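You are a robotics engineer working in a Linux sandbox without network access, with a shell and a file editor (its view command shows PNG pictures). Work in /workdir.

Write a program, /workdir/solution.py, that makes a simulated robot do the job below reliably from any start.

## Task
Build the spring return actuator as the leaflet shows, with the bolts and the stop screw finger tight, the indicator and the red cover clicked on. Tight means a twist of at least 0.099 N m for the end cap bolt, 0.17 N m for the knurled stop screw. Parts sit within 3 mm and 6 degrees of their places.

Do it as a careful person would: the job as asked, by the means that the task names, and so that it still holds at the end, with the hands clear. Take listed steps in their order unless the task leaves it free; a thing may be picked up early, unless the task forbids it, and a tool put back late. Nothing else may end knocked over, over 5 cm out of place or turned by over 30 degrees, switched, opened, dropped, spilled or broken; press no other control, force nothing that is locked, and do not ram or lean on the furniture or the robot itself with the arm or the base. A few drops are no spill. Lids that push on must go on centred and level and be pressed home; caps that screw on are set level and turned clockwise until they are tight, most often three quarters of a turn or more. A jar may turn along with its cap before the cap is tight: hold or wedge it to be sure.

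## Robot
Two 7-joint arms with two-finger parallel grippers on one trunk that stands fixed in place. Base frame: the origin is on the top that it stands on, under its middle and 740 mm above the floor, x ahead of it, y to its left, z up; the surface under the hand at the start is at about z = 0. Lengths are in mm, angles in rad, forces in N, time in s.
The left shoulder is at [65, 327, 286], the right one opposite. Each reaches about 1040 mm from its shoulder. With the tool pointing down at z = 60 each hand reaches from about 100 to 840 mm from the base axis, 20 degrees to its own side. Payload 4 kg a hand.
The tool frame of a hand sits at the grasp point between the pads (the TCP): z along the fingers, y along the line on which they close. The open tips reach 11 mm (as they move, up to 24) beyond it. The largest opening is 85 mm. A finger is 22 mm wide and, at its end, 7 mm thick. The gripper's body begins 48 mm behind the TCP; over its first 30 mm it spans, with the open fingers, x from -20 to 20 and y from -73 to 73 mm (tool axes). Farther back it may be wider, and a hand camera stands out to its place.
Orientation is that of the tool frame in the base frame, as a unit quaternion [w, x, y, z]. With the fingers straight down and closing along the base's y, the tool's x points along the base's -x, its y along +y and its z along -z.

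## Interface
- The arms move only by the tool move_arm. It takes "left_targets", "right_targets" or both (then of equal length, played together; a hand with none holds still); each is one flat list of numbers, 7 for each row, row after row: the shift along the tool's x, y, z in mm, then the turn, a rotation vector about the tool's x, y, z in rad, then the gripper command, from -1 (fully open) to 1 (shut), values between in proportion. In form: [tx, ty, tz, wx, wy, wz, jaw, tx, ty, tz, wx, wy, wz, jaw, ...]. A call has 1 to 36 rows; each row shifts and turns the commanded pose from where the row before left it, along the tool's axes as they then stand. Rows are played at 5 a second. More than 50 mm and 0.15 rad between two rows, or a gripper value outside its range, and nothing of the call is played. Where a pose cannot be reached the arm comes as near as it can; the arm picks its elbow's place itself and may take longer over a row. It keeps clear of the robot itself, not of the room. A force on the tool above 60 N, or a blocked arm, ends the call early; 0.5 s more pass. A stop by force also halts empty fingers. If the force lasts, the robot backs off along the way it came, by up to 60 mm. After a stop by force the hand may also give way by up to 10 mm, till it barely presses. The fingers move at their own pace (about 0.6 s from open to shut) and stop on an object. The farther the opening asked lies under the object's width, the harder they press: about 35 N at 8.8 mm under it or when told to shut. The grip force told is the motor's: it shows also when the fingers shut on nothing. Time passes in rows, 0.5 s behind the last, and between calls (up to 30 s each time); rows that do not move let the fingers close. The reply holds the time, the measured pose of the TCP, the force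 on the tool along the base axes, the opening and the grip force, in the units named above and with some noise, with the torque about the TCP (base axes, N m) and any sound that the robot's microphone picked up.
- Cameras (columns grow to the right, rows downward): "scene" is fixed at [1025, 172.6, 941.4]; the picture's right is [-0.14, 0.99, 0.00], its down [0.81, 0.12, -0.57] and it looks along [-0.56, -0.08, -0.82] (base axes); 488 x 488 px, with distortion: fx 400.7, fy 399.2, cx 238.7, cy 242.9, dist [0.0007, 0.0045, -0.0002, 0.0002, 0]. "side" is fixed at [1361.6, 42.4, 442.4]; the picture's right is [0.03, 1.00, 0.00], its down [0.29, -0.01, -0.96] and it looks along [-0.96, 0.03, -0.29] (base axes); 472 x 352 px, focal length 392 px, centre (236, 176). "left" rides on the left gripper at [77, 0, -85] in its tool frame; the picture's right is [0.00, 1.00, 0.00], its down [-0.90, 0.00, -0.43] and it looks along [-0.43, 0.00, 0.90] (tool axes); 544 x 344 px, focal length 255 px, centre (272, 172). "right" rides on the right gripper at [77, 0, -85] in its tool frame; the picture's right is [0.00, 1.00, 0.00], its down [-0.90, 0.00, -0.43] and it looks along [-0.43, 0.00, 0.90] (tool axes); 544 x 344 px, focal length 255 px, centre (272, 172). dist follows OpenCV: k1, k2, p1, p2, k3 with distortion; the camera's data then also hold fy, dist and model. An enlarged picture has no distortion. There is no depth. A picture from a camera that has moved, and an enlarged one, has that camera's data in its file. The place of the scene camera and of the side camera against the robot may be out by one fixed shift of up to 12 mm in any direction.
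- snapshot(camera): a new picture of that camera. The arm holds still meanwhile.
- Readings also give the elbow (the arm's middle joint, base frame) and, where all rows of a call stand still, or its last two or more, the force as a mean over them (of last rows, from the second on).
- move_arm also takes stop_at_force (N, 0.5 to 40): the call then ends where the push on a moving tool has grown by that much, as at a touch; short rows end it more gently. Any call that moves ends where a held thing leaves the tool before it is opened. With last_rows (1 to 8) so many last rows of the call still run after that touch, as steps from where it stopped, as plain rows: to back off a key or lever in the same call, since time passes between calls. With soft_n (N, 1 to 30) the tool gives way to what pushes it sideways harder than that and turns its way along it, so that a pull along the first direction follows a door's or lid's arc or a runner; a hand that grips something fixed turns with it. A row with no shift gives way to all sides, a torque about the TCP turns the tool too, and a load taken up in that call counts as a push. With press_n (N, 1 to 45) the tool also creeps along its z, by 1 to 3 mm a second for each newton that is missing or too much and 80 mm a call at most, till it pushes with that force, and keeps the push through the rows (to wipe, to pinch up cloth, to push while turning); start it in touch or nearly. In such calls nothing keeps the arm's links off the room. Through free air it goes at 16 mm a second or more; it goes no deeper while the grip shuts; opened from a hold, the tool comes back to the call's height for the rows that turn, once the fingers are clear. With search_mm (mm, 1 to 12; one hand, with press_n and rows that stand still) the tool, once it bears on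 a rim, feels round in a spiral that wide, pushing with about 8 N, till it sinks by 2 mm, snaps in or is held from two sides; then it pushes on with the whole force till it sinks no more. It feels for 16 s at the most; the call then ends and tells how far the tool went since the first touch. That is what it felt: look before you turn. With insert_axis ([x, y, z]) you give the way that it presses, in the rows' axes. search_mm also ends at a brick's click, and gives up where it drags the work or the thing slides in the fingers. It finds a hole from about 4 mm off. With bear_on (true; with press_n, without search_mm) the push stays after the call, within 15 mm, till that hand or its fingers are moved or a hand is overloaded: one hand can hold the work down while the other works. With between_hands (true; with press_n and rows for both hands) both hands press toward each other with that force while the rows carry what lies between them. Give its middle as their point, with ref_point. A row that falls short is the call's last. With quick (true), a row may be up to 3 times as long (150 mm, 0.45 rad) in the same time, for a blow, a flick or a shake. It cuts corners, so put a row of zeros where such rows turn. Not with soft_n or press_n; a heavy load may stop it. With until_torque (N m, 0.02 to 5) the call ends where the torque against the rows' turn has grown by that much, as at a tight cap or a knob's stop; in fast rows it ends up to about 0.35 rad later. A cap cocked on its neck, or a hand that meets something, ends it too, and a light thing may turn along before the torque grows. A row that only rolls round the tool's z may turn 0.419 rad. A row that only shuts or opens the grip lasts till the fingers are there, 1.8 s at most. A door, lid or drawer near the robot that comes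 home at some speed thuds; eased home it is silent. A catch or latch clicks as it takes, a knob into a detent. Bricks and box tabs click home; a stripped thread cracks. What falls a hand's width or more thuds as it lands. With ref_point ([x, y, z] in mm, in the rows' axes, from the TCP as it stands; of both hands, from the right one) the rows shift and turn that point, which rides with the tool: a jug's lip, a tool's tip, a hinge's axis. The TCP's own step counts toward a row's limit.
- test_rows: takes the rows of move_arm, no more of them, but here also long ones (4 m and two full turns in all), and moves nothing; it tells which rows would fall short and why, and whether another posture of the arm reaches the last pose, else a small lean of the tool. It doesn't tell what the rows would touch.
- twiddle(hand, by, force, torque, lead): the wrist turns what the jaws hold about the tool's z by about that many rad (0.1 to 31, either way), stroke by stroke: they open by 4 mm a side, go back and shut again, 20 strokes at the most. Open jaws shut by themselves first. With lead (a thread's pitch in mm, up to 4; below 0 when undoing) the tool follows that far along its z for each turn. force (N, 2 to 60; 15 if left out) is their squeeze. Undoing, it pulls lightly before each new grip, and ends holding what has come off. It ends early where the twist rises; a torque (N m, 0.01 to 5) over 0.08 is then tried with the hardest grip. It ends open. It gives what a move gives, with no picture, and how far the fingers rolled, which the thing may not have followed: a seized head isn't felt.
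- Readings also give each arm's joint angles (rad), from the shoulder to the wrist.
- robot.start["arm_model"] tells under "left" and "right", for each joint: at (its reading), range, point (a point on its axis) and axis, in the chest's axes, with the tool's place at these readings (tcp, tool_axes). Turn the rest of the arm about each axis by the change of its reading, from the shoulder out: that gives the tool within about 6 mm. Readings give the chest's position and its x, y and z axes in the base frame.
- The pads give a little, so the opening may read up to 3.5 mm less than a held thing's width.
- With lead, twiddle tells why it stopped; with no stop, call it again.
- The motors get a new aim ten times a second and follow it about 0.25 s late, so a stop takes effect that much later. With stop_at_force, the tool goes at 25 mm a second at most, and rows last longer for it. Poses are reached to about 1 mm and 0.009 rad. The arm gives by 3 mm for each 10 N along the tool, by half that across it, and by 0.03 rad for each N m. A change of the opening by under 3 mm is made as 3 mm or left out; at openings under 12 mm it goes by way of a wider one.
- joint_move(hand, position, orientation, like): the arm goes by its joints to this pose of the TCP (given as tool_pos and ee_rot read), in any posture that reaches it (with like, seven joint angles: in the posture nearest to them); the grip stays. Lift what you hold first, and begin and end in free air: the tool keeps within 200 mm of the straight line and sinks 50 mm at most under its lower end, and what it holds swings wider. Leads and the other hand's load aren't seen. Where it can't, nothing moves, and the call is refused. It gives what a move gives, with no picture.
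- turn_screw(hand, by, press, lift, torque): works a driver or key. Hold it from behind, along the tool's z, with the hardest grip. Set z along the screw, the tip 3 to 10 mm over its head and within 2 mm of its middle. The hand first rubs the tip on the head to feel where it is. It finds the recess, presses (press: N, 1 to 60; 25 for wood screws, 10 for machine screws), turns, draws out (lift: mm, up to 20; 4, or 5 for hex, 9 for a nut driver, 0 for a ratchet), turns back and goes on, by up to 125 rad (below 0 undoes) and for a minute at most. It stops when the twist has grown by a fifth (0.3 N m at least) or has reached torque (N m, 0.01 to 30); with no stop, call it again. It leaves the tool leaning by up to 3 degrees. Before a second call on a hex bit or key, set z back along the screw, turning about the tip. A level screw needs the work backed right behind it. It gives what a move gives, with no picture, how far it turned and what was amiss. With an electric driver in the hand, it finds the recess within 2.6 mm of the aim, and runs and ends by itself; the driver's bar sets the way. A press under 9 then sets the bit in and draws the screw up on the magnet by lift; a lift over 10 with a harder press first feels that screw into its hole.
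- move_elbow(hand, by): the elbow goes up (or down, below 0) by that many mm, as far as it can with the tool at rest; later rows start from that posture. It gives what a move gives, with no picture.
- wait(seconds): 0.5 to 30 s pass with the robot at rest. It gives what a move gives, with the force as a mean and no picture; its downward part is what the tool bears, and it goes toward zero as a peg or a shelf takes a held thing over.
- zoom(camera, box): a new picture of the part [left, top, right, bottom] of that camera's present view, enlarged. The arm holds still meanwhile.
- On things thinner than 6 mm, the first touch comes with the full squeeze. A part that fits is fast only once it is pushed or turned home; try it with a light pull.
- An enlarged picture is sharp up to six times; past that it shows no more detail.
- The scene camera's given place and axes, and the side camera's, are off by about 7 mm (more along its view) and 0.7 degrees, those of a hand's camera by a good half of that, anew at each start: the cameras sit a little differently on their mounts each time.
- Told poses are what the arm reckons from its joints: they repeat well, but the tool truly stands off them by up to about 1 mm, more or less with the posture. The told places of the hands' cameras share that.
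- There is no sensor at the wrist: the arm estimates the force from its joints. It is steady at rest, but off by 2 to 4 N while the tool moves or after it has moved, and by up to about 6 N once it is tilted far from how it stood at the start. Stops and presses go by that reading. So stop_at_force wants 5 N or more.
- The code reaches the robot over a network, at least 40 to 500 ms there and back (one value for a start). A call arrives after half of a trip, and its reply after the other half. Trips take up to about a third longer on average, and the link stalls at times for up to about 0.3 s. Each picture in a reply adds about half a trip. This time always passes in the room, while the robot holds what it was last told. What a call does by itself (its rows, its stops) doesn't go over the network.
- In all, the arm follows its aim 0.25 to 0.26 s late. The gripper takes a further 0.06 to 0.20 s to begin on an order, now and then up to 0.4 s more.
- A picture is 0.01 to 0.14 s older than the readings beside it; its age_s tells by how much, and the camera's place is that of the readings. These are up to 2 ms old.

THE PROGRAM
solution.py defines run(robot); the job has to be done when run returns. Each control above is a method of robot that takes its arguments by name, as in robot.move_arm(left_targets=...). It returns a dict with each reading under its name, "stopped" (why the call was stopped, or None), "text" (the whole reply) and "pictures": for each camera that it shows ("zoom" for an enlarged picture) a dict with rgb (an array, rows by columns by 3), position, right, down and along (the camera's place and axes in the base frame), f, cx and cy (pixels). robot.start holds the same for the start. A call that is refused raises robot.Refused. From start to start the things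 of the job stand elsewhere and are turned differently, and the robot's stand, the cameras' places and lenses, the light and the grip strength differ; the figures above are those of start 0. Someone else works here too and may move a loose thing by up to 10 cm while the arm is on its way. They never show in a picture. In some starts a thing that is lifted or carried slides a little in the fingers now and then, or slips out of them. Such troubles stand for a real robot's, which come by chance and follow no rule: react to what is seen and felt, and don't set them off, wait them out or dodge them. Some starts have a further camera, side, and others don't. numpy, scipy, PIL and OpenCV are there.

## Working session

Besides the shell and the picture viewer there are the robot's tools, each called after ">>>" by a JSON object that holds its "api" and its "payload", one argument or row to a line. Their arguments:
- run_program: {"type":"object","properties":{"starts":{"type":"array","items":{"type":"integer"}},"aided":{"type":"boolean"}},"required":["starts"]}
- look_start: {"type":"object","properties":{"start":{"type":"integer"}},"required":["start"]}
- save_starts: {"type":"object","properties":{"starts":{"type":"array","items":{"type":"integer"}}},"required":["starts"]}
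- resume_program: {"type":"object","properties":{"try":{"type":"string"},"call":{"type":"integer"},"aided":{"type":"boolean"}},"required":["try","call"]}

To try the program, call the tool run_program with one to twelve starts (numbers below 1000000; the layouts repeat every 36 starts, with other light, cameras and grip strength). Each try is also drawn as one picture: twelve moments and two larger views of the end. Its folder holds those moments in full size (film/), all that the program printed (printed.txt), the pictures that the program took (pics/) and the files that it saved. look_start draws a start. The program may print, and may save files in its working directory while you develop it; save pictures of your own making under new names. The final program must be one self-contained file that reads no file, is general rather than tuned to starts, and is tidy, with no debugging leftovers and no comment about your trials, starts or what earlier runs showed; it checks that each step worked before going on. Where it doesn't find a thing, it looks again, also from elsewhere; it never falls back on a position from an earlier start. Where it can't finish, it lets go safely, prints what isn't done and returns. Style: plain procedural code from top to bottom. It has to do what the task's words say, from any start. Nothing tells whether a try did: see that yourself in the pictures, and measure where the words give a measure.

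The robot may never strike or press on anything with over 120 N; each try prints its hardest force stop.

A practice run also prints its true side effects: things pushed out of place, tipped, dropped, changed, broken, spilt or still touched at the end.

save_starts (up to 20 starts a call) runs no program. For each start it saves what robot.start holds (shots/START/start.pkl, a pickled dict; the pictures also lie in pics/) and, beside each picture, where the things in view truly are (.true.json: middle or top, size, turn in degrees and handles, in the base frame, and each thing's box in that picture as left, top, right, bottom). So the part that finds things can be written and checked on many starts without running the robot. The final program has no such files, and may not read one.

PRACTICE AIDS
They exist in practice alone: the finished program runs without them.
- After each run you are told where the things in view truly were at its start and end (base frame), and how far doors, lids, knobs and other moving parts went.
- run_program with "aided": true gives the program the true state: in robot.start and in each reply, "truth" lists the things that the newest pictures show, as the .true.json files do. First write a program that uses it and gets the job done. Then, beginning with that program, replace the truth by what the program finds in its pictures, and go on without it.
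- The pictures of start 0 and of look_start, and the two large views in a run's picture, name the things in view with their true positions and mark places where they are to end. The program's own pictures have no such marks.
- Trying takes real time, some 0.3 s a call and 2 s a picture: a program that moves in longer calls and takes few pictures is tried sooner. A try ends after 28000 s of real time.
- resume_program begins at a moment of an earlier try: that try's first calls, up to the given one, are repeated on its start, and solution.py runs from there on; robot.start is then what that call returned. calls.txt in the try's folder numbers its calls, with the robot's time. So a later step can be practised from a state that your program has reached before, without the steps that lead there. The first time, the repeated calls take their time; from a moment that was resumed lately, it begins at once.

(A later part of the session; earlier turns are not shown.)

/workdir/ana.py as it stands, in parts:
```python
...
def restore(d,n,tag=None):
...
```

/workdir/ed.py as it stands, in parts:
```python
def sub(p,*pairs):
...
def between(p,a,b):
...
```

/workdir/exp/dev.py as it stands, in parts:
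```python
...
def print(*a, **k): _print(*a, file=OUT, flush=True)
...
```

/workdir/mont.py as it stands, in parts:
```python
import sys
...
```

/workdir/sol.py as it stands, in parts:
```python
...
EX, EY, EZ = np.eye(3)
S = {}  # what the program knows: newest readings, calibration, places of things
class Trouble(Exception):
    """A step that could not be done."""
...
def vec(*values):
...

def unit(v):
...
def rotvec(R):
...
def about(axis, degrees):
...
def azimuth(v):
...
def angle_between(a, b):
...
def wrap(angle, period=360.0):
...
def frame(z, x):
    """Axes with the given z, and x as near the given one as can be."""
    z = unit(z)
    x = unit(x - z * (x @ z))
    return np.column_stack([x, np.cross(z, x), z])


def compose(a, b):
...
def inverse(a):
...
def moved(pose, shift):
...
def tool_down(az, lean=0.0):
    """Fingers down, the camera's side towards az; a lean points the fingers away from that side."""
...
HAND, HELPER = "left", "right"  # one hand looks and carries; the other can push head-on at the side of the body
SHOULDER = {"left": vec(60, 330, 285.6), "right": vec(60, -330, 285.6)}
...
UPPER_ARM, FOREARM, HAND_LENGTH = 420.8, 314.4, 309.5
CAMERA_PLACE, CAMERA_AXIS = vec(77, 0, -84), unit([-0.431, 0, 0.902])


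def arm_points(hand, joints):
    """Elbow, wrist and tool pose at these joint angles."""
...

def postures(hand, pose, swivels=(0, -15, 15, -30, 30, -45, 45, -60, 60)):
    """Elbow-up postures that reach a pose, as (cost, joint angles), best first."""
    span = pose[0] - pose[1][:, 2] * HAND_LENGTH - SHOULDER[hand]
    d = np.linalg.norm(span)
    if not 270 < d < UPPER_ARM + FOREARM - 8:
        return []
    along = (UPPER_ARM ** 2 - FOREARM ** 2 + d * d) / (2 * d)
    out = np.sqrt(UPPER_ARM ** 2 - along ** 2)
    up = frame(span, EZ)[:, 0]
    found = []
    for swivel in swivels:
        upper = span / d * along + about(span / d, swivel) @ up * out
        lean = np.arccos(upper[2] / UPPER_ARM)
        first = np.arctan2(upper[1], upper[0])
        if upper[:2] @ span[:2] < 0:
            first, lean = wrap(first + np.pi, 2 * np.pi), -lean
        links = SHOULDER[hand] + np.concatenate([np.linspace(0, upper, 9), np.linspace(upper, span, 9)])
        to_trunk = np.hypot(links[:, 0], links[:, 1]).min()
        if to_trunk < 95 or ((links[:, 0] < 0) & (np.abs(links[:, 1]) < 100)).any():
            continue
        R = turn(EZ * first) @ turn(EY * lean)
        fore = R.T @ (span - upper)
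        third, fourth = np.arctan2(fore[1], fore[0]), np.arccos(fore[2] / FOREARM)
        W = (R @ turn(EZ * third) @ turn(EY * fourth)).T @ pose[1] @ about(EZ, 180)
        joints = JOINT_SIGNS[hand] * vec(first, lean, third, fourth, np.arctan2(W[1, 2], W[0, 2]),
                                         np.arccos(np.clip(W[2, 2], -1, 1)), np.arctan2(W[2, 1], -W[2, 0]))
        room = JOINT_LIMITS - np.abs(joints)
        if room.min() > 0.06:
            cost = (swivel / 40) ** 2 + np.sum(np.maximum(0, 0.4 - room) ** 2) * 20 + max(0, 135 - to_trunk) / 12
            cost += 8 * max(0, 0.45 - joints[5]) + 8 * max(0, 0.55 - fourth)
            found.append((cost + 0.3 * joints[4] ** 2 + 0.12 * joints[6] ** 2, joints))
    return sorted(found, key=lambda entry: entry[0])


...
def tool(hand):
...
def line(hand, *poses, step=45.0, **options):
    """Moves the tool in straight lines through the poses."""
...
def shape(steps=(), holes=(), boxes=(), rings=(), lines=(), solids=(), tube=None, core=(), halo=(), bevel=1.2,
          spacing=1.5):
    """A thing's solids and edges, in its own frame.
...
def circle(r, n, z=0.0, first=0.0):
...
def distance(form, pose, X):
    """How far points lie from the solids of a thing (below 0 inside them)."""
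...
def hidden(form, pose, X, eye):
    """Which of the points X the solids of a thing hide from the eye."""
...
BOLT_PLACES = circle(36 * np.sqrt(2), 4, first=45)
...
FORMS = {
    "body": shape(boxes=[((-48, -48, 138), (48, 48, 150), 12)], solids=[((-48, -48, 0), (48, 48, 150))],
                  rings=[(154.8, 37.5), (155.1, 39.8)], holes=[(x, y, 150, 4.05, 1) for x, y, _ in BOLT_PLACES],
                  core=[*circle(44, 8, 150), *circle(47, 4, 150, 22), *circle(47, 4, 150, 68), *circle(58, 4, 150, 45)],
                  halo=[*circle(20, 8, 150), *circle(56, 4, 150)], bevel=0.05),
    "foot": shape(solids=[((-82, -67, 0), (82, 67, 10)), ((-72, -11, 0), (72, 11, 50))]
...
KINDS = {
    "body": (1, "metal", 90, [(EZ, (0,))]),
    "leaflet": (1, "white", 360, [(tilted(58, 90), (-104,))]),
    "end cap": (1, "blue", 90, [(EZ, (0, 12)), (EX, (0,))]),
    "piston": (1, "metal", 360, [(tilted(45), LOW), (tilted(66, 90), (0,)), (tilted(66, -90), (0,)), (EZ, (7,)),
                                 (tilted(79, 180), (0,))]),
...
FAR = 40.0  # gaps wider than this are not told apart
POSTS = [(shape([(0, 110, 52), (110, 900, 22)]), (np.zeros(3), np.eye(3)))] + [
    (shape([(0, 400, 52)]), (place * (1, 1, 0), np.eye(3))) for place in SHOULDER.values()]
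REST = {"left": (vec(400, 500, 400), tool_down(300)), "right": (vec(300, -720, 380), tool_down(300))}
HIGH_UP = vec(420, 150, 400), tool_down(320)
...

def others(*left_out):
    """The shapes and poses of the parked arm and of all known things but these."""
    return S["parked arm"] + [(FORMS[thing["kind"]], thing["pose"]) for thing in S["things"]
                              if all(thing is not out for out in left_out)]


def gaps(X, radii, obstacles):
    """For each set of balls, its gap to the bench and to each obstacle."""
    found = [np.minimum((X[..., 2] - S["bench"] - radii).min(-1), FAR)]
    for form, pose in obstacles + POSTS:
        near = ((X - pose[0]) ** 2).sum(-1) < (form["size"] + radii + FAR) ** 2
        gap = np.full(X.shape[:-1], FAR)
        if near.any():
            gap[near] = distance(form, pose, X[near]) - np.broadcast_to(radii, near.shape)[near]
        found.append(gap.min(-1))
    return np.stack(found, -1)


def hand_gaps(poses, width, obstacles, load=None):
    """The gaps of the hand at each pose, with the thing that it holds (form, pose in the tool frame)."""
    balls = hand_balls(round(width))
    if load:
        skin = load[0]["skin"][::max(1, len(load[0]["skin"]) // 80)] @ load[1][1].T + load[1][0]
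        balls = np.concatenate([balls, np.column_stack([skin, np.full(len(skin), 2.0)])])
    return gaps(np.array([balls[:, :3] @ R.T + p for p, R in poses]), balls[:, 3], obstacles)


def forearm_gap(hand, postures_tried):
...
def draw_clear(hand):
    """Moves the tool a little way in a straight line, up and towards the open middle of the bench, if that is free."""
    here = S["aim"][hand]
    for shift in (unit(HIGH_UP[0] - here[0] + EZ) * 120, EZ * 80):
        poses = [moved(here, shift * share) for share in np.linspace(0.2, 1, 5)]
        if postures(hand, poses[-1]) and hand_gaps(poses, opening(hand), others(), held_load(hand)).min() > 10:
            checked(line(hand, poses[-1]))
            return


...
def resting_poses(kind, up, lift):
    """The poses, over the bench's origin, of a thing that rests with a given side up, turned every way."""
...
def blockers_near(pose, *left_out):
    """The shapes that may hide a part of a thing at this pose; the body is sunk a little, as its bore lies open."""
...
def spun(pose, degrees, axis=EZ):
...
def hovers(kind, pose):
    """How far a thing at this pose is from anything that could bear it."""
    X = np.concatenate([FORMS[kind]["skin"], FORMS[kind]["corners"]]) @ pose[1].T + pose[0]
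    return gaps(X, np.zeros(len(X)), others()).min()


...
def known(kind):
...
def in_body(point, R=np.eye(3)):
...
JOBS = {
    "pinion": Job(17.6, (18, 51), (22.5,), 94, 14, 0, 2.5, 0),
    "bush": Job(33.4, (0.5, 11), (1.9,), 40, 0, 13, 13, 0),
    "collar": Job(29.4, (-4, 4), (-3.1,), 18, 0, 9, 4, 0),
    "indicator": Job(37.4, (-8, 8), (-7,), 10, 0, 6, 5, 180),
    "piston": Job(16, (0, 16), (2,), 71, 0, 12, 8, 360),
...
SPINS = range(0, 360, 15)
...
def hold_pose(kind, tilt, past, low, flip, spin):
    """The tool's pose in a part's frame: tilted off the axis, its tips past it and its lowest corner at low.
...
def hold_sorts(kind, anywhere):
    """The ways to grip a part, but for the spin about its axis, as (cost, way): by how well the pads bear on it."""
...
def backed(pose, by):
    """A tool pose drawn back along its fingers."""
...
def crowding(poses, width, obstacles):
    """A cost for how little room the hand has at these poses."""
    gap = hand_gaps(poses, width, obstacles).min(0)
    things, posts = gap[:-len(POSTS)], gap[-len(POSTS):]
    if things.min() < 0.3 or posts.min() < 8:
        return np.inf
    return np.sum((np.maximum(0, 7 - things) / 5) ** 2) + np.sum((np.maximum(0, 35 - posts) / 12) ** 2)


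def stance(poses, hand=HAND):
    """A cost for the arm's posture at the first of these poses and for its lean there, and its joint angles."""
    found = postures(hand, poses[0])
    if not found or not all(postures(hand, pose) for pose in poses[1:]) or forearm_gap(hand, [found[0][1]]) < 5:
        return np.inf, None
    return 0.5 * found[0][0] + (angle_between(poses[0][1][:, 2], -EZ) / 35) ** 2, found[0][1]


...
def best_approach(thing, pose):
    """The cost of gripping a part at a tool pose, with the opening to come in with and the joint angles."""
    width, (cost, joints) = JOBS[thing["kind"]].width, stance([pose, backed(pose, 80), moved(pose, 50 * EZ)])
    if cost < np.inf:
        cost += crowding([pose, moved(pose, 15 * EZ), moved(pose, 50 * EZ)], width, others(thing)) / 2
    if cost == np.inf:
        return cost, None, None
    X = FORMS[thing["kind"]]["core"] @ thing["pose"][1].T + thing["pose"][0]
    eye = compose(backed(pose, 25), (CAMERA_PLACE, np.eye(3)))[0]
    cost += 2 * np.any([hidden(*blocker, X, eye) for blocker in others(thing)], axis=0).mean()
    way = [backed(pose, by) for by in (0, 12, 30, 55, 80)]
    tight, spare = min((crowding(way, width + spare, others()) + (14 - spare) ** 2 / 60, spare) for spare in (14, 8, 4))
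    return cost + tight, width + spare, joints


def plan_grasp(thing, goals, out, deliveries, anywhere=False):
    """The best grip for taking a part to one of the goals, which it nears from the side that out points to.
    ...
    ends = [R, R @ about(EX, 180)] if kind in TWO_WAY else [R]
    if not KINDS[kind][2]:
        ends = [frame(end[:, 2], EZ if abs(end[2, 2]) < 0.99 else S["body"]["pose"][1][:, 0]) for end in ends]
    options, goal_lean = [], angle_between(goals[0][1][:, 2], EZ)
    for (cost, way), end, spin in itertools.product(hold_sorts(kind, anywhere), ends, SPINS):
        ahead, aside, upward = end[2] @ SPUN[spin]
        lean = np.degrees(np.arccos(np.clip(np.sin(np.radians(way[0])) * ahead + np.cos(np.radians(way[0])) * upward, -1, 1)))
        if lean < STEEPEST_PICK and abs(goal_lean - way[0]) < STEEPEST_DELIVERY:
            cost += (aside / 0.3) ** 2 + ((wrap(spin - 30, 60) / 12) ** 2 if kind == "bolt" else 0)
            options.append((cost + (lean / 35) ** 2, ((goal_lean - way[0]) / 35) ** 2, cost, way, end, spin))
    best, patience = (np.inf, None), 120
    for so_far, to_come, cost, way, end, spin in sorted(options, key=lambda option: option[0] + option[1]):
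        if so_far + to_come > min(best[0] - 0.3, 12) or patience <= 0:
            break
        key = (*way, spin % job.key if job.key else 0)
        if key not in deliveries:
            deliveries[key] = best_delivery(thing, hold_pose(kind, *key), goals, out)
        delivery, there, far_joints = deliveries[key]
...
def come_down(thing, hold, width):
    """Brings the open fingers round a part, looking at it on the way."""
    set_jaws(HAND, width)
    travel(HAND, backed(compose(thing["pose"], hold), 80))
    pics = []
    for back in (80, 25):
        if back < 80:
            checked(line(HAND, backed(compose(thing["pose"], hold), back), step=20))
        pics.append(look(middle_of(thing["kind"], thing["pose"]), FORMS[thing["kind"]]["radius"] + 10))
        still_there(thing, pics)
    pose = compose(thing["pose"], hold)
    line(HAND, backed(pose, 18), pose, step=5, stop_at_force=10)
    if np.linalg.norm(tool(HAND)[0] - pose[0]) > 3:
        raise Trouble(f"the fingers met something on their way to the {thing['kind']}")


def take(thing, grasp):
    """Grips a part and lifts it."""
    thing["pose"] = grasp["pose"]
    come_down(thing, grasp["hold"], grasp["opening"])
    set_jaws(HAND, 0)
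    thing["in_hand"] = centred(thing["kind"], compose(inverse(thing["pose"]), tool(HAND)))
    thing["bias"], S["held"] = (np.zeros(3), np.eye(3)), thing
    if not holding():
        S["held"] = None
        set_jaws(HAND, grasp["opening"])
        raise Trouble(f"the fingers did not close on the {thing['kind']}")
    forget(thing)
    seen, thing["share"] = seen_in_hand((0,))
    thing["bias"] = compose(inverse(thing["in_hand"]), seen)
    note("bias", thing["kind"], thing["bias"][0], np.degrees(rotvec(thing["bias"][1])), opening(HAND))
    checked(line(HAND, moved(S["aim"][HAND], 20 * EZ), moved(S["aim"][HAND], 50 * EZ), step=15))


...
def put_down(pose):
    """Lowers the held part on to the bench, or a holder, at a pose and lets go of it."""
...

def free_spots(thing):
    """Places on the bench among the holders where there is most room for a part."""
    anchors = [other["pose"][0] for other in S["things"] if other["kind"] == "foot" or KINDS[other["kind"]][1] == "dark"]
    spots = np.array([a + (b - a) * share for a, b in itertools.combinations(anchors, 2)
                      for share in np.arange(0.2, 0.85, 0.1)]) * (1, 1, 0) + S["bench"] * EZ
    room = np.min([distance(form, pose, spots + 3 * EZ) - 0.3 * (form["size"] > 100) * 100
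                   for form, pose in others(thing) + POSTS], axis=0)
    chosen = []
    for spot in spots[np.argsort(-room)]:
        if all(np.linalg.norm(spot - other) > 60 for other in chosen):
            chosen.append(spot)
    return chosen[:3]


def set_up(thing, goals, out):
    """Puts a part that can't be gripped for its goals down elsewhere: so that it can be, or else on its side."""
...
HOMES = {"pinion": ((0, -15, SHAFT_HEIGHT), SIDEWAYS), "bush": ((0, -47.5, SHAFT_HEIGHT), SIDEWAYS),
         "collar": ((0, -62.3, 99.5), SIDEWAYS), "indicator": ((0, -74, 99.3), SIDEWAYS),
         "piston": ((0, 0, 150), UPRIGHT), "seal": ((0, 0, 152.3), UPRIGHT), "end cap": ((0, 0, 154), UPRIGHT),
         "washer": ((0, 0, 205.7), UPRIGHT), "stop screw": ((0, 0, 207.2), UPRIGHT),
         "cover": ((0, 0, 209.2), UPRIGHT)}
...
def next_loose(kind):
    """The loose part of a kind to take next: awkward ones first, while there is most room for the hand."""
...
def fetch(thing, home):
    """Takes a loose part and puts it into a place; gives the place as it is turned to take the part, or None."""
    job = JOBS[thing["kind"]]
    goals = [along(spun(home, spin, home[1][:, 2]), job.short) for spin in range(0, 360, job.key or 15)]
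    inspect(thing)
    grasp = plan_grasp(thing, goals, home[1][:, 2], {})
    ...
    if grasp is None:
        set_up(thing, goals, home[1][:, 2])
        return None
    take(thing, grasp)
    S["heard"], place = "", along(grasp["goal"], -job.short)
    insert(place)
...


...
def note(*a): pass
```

```bash
cd /workdir; python3 lg.py 020 11 630 640 washer zzz | cut -c1-150; python3 lg.py 020 11 690 702 washer zzz | cut -c1-150;  python3 lg.py 020 4 46 62 piston zzz | cut -c1-150; python3 - <<'EOF'
from ana import *
restore('/workdir/runs/020_start11',640); print(S['bench'],S['body']['pose'][0])
EOF
```

```text
630 zoom  washer[105.1, -30.2, 1.8] y-85 T180
631 1450 move [109.8, -30.0, 50.1] L0 w 34.8 F [0, 0, 0] 
633 1453 move [110.2, -29.8, 25.1] L0 w 34.8 F [1, -2, 1] st10 
634 1454 move [109.9, -30.5, 26.5] L0 w 0.0 F [0, -1, 4] 
635 1456 move [110.1, -30.2, 25.1] L0 w 34.8 F [-1, -1, 1] 
636 1457 move [110.2, -30.0, 55.5] L0 w 34.8 F [0, -1, 0] 
637 1460 move [110.2, -30.0, 155.3] L0 w 34.8 F [-1, -1, -1] 
639 1463 move [118.9, -30.0, 61.0] L20 w 34.8 F [-1, -2, 0] 
640 1464 move [118.8, -29.9, 61.2] L20 w 85.2 F [0, -2, 0] 
690 1628 move [113.4, -17.5, 105.3] L0 w 28.8 F [-2, -1, 1] 
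691 zoom  washer[117.8, -14.7, 1.8] y-89 T180
692 1630 move [113.9, -17.6, 50.0] L0 w 28.8 F [0, 0, 1] 
694 1633 move [113.8, -17.6, 24.8] L0 w 28.5 F [-1, -1, 1] st10 
695 1634 move [113.9, -17.6, 26.2] L0 w 0.0 F [0, -1, 6] 
696 1636 move [114.2, -16.6, 24.8] L0 w 28.8 F [0, -1, 2] 
697 1637 move [113.8, -16.7, 55.1] L0 w 28.8 F [-1, -1, 0] 
698 1639 move [114.1, -17.0, 155.5] L0 w 28.8 F [0, -3, 0] 
700 1645 move [130.0, -21.2, 61.4] L20 w 28.8 F [0, -2, 1] 
701 1647 move [130.1, -21.1, 61.6] L20 w 85.2 F [0, -2, 1] 
702 zoom  washer[117.8, -14.7, 1.8] y-90 T180
46 zoom  piston[-381.3, -208.2, 18.2] y17 T45
47 130 move [-344.1, -229.1, 108.9] L20 w 30.0 F [0, 2, 0] 
49 137 move [52.9, -26.3, 480.4] L0 w 30.0 F [0, 0, 2] 
51 141 move [53.4, -25.6, 480.9] L0 w 30.0 F [0, 0, -1] 
53 145 move [52.9, -26.3, 480.3] L0 w 30.0 F [-1, 1, 0] 
55 148 move [53.1, -26.4, 479.8] L0 w 30.0 F [-2, 0, 0] 
56 150 move [53.1, -25.8, 510.1] L0 w 30.0 F [-1, 0, -1] 
58 155 move [-390.4, -222.7, 113.8] L5 w 85.2 F [0, 2, 0] 
62 166 move [-345.1, -229.0, 106.0] L20 w 30.0 F [-1, 2, 1] 
0.20869592329288514 [364.34 202.08   0.21]
```

```bash
cd /workdir; cat > tq5.py <<'EOF'
from ana import *
import sol,sys,time,cProfile,pstats
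d='/workdir/runs/020_start4'; restore(d,46)
th=next_loose('piston'); home=in_body(*HOMES['piston']); 
pr=cProfile.Profile(); pr.enable()
g=plan_grasp(th,[home],EZ,{})
th2=next_loose('spring'); plan_grasp(th2,[spun(in_body((25,0,163)),s) for s in range(0,360,15)],EZ,{})
pr.disable(); pstats.Stats(pr).sort_stats('cumtime').print_stats(14)
P=compose(g['pose'],g['hold']); print(P, g['way'])
for r in (0,30,60,100,150,210,280,350):
    q=moved(backed(P,80),r*EZ); print(r,[(round(c,1),j.round(2).tolist()) for c,j in postures('left',q)[:1]], hand_gaps([q],30,others()).min().round(1))
print(S['parked arm'][0][1][0],S['parked arm'][1][1][0],S['parked arm'][2][1][0])
EOF
OMP_NUM_THREADS=1 python3 tq5.py 2>&1 | cut -c1-150 | grep -v '^$'
```

```text
         4455754 function calls (4455671 primitive calls) in 10.109 seconds
   Ordered by: cumulative time
   List reduced from 153 to 14 due to restriction <14>
   ncalls  tottime  percall  cumtime  percall filename:lineno(function)
        2    0.154    0.077   10.108    5.054 /workdir/sol.py:1445(plan_grasp)
      632    0.015    0.000    6.438    0.010 /workdir/sol.py:1430(best_approach)
     2205    1.584    0.001    5.822    0.003 /workdir/sol.py:686(gaps)
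     1076    0.011    0.000    5.124    0.005 /workdir/sol.py:1399(crowding)
     1076    0.064    0.000    5.101    0.005 /workdir/sol.py:698(hand_gaps)
     1290    0.009    0.000    4.219    0.003 /workdir/sol.py:1408(stance)
   422226    3.367    0.000    3.367    0.000 {method 'reduce' of 'numpy.ufunc' objects}
      198    0.008    0.000    3.297    0.017 /workdir/sol.py:1416(best_delivery)
     2900    0.977    0.000    3.191    0.001 /workdir/sol.py:105(postures)
1396/1321    0.002    0.000    2.630    0.002 {built-in method builtins.min}
      592    0.002    0.000    2.627    0.004 /workdir/sol.py:1441(<genexpr>)
    90307    0.037    0.000    2.178    0.000 {method 'sum' of 'numpy.ndarray' objects}
    69376    0.024    0.000    1.819    0.000 {built-in method builtins.all}
(array([ 227.31, -311.97,   62.77]), array([[-0.47, -0.88,  0.04],
       [-0.88,  0.47,  0.07],
       [-0.08,  0.  , -1.  ]])) (40, 5, 2, 180, 0)
0 [(np.float64(0.2), [1.28, 1.1, -0.29, 0.56, 0.3, 1.56, 0.63])] 6.8
30 [(np.float64(0.8), [1.29, 1.1, -0.28, 0.48, 0.3, 1.65, 0.65])] -1.7
60 [(np.float64(1.9), [1.35, 1.1, 0.0, 0.36, 0.06, 1.74, 0.73])] -9.7
100 [] -19.2
150 [] -28.1
210 [] -31.6
280 [] -26.1
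350 [] -30.4
[  60.  -330.   285.6] [ 135.43 -452.54  681.03] [ 298.44 -721.26  689.14]
```

```bash
cd /workdir; ls shots/1/pics shots/4/pics | head -30; python3 - <<'EOF'
from PIL import Image
import glob,os
fs=[f for s in range(20) for f in glob.glob(f'/workdir/shots/{s}/pics/*side.png')][:4]+[glob.glob(f'/workdir/shots/{s}/pics/*scene.png')[0] for s in (1,4)]
ims=[Image.open(f).convert('RGB') for f in fs]
M=Image.new('RGB',(472*3,352+400))
for k,im in enumerate(ims[:3]): M.paste(im.resize((472,352)),(472*k,0))
M.paste(ims[3].resize((472,352)),(0,352))
for k,im in enumerate(ims[4:]): M.paste(im.resize((400,400)),(472*(k+1),352))
if os.path.exists('v/a.png'): os.remove('v/a.png')
M.save('v/a.png'); print(fs)
EOF
```

```text
shots/1/pics:
000_left.json
000_left.png
000_left.true.json
000_right.json
000_right.png
000_right.true.json
000_scene.json
000_scene.png
000_scene.true.json
000_side.json
000_side.png
000_side.true.json

shots/4/pics:
000_left.json
000_left.png
000_left.true.json
000_right.json
000_right.png
000_right.true.json
000_scene.json
000_scene.png
000_scene.true.json
000_side.json
000_side.png
000_side.true.json
['/workdir/shots/0/pics/000_side.png', '/workdir/shots/1/pics/000_side.png', '/workdir/shots/2/pics/000_side.png', '/workdir/shots/3/pics/000_side.png', '/workdir/shots/1/pics/000_scene.png', '/workdir/shots/4/pics/000_scene.png']
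```

View /workdir/v/a.png

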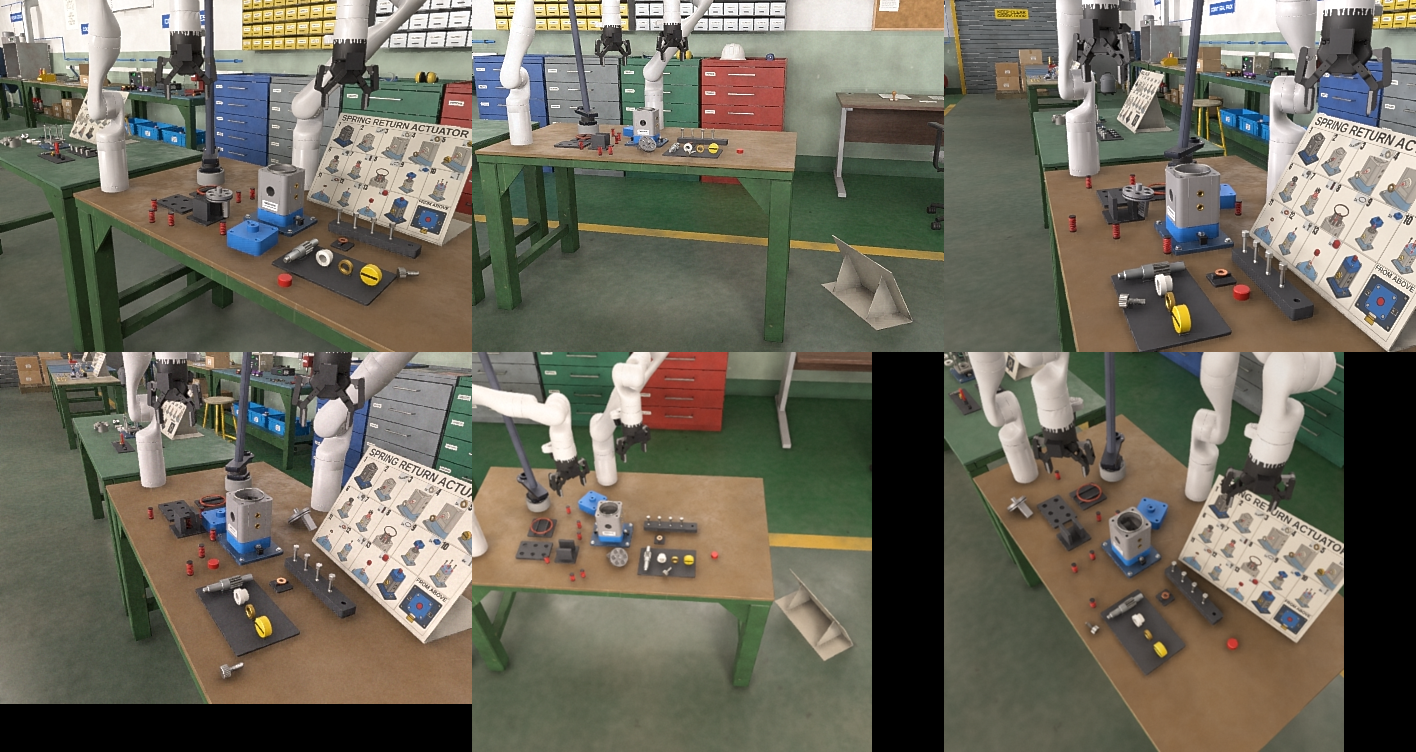

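```bash
cd /workdir; cat > /tmp/e.py <<'EOF'
from ed import *
p='src/10_base.py'
sub(p, ('''def postures(hand, pose, swivels=(0, -15, 15, -30, 30, -45, 45, -60, 60)):
    """Elbow-up postures that reach a pose, as (cost, joint angles), best first."""''',
'''def each_posture(hand, pose):
    """The elbow-up postures that reach a pose, each as (cost, joint angles)."""'''),
('''        return []
    along = (UPPER''','''        return
    along = (UPPER'''),
('''    found = []
    for swivel in swivels:
''','''    for swivel in (0, -15, 15, -30, 30, -45, 45, -60, 60):
'''),
('''        links = SHOULDER[hand] + np.concatenate([np.linspace(0, upper, 9), np.linspace(upper, span, 9)])
''','''        links = SHOULDER[hand] + np.concatenate([EIGHTHS * upper, upper + EIGHTHS * (span - upper)])
'''),
('''            found.append((cost + 0.3 * joints[4] ** 2 + 0.12 * joints[6] ** 2, joints))
    return sorted(found, key=lambda entry: entry[0])
''','''            yield cost + 0.3 * joints[4] ** 2 + 0.12 * joints[6] ** 2, joints


def postures(hand, pose):
    return sorted(each_posture(hand, pose), key=lambda entry: entry[0])


def reachable(hand, pose):
    return any(each_posture(hand, pose))
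'''),
('''unit([-0.431, 0, 0.902])
''','''unit([-0.431, 0, 0.902])
EIGHTHS = np.linspace(0, 1, 9)[:, None]
'''),
('''    z = unit(z)
    x = unit(x - z * (x @ z))
    return np.column_stack([x, np.cross(z, x), z])''','''    z = unit(z)
    x = unit(x - z * (x @ z))
    return np.column_stack([x, np.cross(z, x), z])'''))
p='src/40_motion.py'
sub(p, ('"right": (vec(300, -720, 380), tool_down(300))}','"right": (vec(110, -820, 400), tool_down(275))}'),
(between(p,'def others(','def hand_gaps'), '''def others(*left_out):
    """The shapes and poses of all known things but these."""
    return [(FORMS[thing["kind"]], thing["pose"]) for thing in S["things"] if all(thing is not out for out in left_out)]


def own_parts():
    """The shapes and poses of the parts of the robot that stand still."""
    return POSTS + S["parked arm"]


def gaps(X, radii, obstacles):
    """For each set of balls, its gap to the bench, to each obstacle and to each of the robot's own parts."""
    found, clear = [np.minimum((X[..., 2] - S["bench"] - radii).min(-1), FAR)], np.full(X.shape[:-2], FAR)
    low, high = (X - radii[:, None]).reshape(-1, 3).min(0), (X + radii[:, None]).reshape(-1, 3).max(0)
    for form, pose in obstacles + own_parts():
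        corners = form["corners"] @ pose[1].T + pose[0]
        near_low, near_high = corners.min(0) - FAR, corners.max(0) + FAR
        found.append(clear)
        if (near_low < high).all() and (near_high > low).all():
            near = ((X > near_low - radii[:, None]) & (X < near_high + radii[:, None])).all(-1)
            gap = np.full(near.shape, FAR)
            gap[near] = distance(form, pose, X[near]) - np.broadcast_to(radii, near.shape)[near]
            found[-1] = np.minimum(gap.min(-1), FAR)
    return np.stack(found, -1)


'''),
('if postures(hand, poses[-1]) and hand_gaps','if reachable(hand, poses[-1]) and hand_gaps'))
p='src/60_grasp.py'
sub(p, ('''    things, posts = gap[:-len(POSTS)], gap[-len(POSTS):]
    if things.min() < 0.3 or posts.min() < 8:
        return np.inf
    return np.sum((np.maximum(0, 7 - things) / 5) ** 2) + np.sum((np.maximum(0, 35 - posts) / 12) ** 2)
''','''    things, own = gap[:len(obstacles) + 1], gap[len(obstacles) + 1:]
    if things.min() < 0.3 or own.min() < 9:
        return np.inf
    return np.sum((np.maximum(0, 7 - things) / 5) ** 2) + np.sum((np.maximum(0, 35 - own) / 12) ** 2)
'''),
('not all(postures(hand, pose) for pose in poses[1:])','not all(reachable(hand, pose) for pose in poses[1:])'),
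('''    cost += 2 * np.any([hidden(*blocker, X, eye) for blocker in others(thing)], axis=0).mean()
''','''    cost += 2 * np.any([hidden(*blocker, X, eye) for blocker in blockers_near(thing["pose"], thing)] or [0], axis=0).mean()
    cost += sum(4 for place, R in thing.get("tried", ())
                if np.linalg.norm(place - pose[0]) < 20 and np.linalg.norm(rotvec(R.T @ pose[1])) < 0.3)
'''),
('''            cost += (aside / 0.3) ** 2 + ((wrap(spin - 30, 60) / 12) ** 2 if kind == "bolt" else 0)
''','''            cost += (aside / 0.3) ** 2 + (wrap(spin - 30, 60) * upward / 12) ** 2 * (kind == "bolt")
'''),
('''    pose = compose(thing["pose"], hold)
    line(HAND, backed(pose, 18), pose, step=5, stop_at_force=10)
    if np.linalg.norm(tool(HAND)[0] - pose[0]) > 3:
''','''    pose = compose(thing["pose"], hold)
    lies_flat = thing["kind"] == "washer" and hand_gaps([pose], width, others(thing)).min() < 2.5
    line(HAND, backed(pose, 18), backed(pose, -4 * lies_flat), step=5, stop_at_force=7 if lies_flat else 10)
    if np.linalg.norm(tool(HAND)[0] - pose[0]) > 3 + lies_flat:
'''),
('''    thing["pose"] = grasp["pose"]
    come_down(''','''    thing["pose"] = grasp["pose"]
    thing.setdefault("tried", []).append(compose(grasp["pose"], grasp["hold"]))
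    come_down('''),
('''    """Brings the open fingers round a part, looking at it on the way."""''',
 '''    """Brings the open fingers round a part, looking at it on the way; for a flat washer, down until they touch."""'''),
(open(p).read()[open(p).read().index('def free_spots'):], '''def free_spots():
    """Places on the bench among the holders where there is most room for a part."""
    anchors = [thing["pose"][0] for thing in S["things"] if thing["kind"] == "foot" or KINDS[thing["kind"]][1] == "dark"]
    spots = np.array([a + (b - a) * share for a, b in itertools.combinations(anchors, 2)
                      for share in np.arange(0.2, 0.85, 0.1)]).reshape(-1, 3) * (1, 1, 0)
    room = np.min([distance(form, pose, spots + (S["bench"] + 3) * EZ) - 30 * (form["corners"][:, 2].max() > 100)
                   for form, pose in others() + POSTS], axis=0)
    chosen = []
    for spot in spots[np.argsort(-room)][:np.sum(room > 0.6 * room.max(initial=0))]:
        if all(np.linalg.norm(spot - other) > 60 for other in chosen):
            chosen.append(spot)
    return chosen[:3]


def plan_set_up(thing, goals, out):
    """A grip for putting a part down elsewhere: so that it can then be taken to a goal, or else turned towards one."""
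    kind, was, deliveries, second_best = thing["kind"], thing["pose"], {}, None
    ups = [up for up, lifts in KINDS[kind][3] if 0 in lifts] + list(circle(1, 12)) * (kind == "indicator")
    for up in sorted(ups, key=lambda up: min(angle_between(up, R[2]) for _, R in goals)):
        if KINDS[kind][2] and angle_between(up, was[1][2]) > 100:
            continue
        place, R = resting_poses(kind, up, 0)[0]
        rests = [(spot + place, about(EZ, yaw) @ R) for spot in free_spots() for yaw in range(0, 360, 30)]
        for _ in range(5):
            grasp = rests and plan_grasp(thing, rests, EZ, {}, anywhere=True)
            if not grasp:
                break
            thing["pose"] = grasp["goal"]
            onward, thing["pose"] = plan_grasp(thing, goals, out, deliveries), was
            if onward and onward["cost"] < 11:
                return grasp
            second_best = second_best or grasp
            rests = [rest for rest in rests if np.linalg.norm(rotvec(rest[1].T @ grasp["goal"][1])) > 0.6]
        if second_best:
            return second_best
    raise Trouble(f"the {kind} can't be gripped where it lies")
'''))
sub('src/70_steps.py', ('''        set_up(thing, goals, home[1][:, 2])
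        return None
''','''        grasp = plan_set_up(thing, goals, home[1][:, 2])
        note("set up", thing["kind"], grasp["way"], grasp["goal"], grasp["cost"])
        take(thing, grasp)
        put_down(grasp["goal"])
        return None
'''))
sub('src/50_find.py', ('return gaps(X, np.zeros(len(X)), others()).min()','return gaps(X, np.zeros(len(X)), others()).min()'))
EOF
python3 /tmp/e.py; ./mk.sh /dev/null
cat > tq6.py <<'EOF'
from ana import *
import sol,sys,time
def show(x):
    p,R=compose(inverse(S['body']['pose']),x); return f"B{p.round()} up{R[2].round(2)} z@{azimuth(R[:,2]):.0f}"
def parked(hand='right'):
    e,w,_=arm_points(hand,postures(hand,REST[hand])[0][1])
    S["parked arm"] = [(shape([(-60, np.linalg.norm(b - a) + 60, 70)]), (a, frame(b - a, EX))) for a, b in ((SHOULDER[hand], e), (e, w), (w, REST[hand][0]))]
    return e,w
def chain(th,home):
    job=JOBS[th['kind']]; goals=[along(spun(home,sp,home[1][:,2]),job.short) for sp in range(0,360,job.key or 15)]
    print(th['kind'],show(th['pose']))
    for _ in range(5):
        t=time.time(); g=plan_grasp(th,goals,home[1][:,2],{})
        if g: print('   direct',g['way'],round(g['cost'],1),f'{time.time()-t:.0f}s'); return
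        try: g=plan_set_up(th,goals,home[1][:,2])
        except Trouble as e: print('   ',e,f'{time.time()-t:.0f}s'); return
        print('   set up',g['way'],round(g['cost'],1),show(g['goal']),f'{time.time()-t:.0f}s'); th['pose']=g['goal']
if __name__=='__main__':
  for d,n,kind in (('020_start4',46,'piston'),('020_start11',545,'bolt'),('020_start11',903,'cover'),('020_start2',327,'indicator'),('020_start1',234,'bush'),('019_start9',10**9,'spring'),('019_start3',718,'stop screw')):
    restore('/workdir/runs/'+d,n,'inspected'); parked()
    th=min([t for t in known(kind) if not t['fitted']],key=lambda t:t['pose'][0][2])
    chain(th,in_body(*HOMES[kind]) if kind in HOMES else in_body(BOLT_PLACES[2]+190*EZ) if kind=='bolt' else in_body((25,0,163)))
  print(parked(),postures('right',REST['right'])[0])
EOF
OMP_NUM_THREADS=1 timeout 550 python3 tq6.py
```

```text
piston B[-399. -213.   36.] up[0.7  0.   0.71] z@-163
   direct (50, 5, 2, 0, 0) 4.3 1s
bolt B[110.  15.   6.] up[ 1.   -0.    0.05] z@135
    the bolt can't be gripped where it lies 46s
cover B[  74. -118.   14.] up[-0.  0. -1.] z@139
   set up (130, 8, -6, 0, 345) 9.4 B[ -30. -123.   14.] up[ 0.97 -0.26 -0.  ] z@105 10s
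   set up (90, 5, 1.5, 0, 0) 6.3 B[  78. -127.   14.] up[1. 0. 0.] z@45 55s
   direct (70, 5, 1.5, 0, 0) 5.7 1s
indicator B[ -17. -152.   19.] up[ 0.92 -0.38  0.  ] z@-78
    the indicator can't be gripped where it lies 193s
bush B[  -1. -108.   11.] up[ 0.  0. -1.] z@-103
    the bush can't be gripped where it lies 4s
spring B[-94. -92.   8.] up[ 1. -0. -0.] z@179
   set up (90, 2.5, -4, 180, 0) 1.2 B[  76. -127.    8.] up[1. 0. 0.] z@-75 29s
   direct (60, 0, -4, 180, 0) 7.0 4s
stop screw B[ 380. -235.   11.] up[ 1. -0.  0.] z@-95
   set up (110, 2.5, 0, 180, 0) 1.6 B[-180.   12.   11.] up[1. 0. 0.] z@165 20s
   direct (70, 2.5, -5, 0, 0) 6.5 2s
(array([  78.4 , -510.32,  665.36]), array([ 110. , -820. ,  709.5])) (np.float64(0.09705932814273732), array([-1.47,  0.45, -0.  ,  0.98, -0.  ,  1.71, -0.01]))
```

```bash
cd /workdir; cat > tq7.py <<'EOF'
from tq6 import *
import collections
def why(th,tilts,n=8):
    kind=th['kind']; place,R=th['pose']; ends=[R]
    if not KINDS[kind][2]: ends=[frame(R[:,2],EZ if abs(R[2,2])<0.99 else S['body']['pose'][1][:,0])]
    C=collections.Counter(); names=['bench']+[t['kind'] for t in S['things'] if t is not th]+['own']*9; ok=[]
    for cost,way in hold_sorts(kind,True):
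        if way[0] not in tilts: continue
        for spin in SPINS:
            P=compose((place,ends[0]),hold_pose(kind,*way,spin))
            if angle_between(P[1][:,2],-EZ)>56: continue
            if abs(P[1][2,1])>0.6: continue
            if stance([P,backed(P,80),moved(P,50*EZ)])[0]==np.inf: C['stance']+=1; continue
            g=hand_gaps([P,moved(P,15*EZ),moved(P,50*EZ)],JOBS[kind].width,others(th)).min(0)
            if g.min()<0.3: C[names[g.argmin()]]+=1; continue
            a=best_approach(th,P)
            if a[0]==np.inf:
                g=hand_gaps([backed(P,b) for b in (0,12,30,55,80)],JOBS[kind].width+4,others()).min(0); C['approach '+([ 'bench']+[t['kind'] for t in S['things']]+['own']*9)[g.argmin()]]+=1
            else: ok.append((round(cost+a[0],1),round(cost,1),way,spin))
    print(kind,dict(C),len(ok),sorted(ok)[:n])
for d,n,kind,tilts in (('020_start11',545,'bolt',(60,70,80,90,110)),('020_start2',327,'indicator',(90,)),('020_start1',234,'bush',(130,))):
    restore('/workdir/runs/'+d,n,'inspected'); parked()
    th=min([t for t in known(kind) if not t['fitted']],key=lambda t:t['pose'][0][2]); why(th,tilts)
    print([(t['kind'],np.round(compose(inverse(S['body']['pose']),t['pose'])[0]).tolist()) for t in S['things'] if np.linalg.norm(t['pose'][0]-th['pose'][0])<130])
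EOF
OMP_NUM_THREADS=1 timeout 550 python3 tq7.py | sed 's/np.float64//g' | cut -c1-600
```

```text
bolt {'stance': 142, 'body': 182, 'rack': 108, 'end cap': 120, 'foot': 40, 'bench': 108} 0 []
[('body', [0.0, 0.0, 0.0]), ('foot', [0.0, 0.0, 0.0]), ('washer stand', [200.0, -17.0, -0.0]), ('washer', [200.0, -17.0, 15.0]), ('bolt', [110.0, 15.0, 6.0])]
indicator {'spring': 49, 'body': 15} 0 []
[('spring', [-42.0, -160.0, 19.0]), ('spring', [64.0, -76.0, 19.0]), ('indicator', [-17.0, -152.0, 19.0])]
bush {'piston': 50, 'stance': 120, 'bench': 26, 'body': 89, 'piston holder': 3} 0 []
[('body', [0.0, 0.0, 0.0]), ('foot', [0.0, 0.0, 0.0]), ('piston', [53.0, -149.0, 36.0]), ('pinion', [0.0, -15.0, 99.0]), ('bush', [-1.0, -108.0, 11.0])]
```

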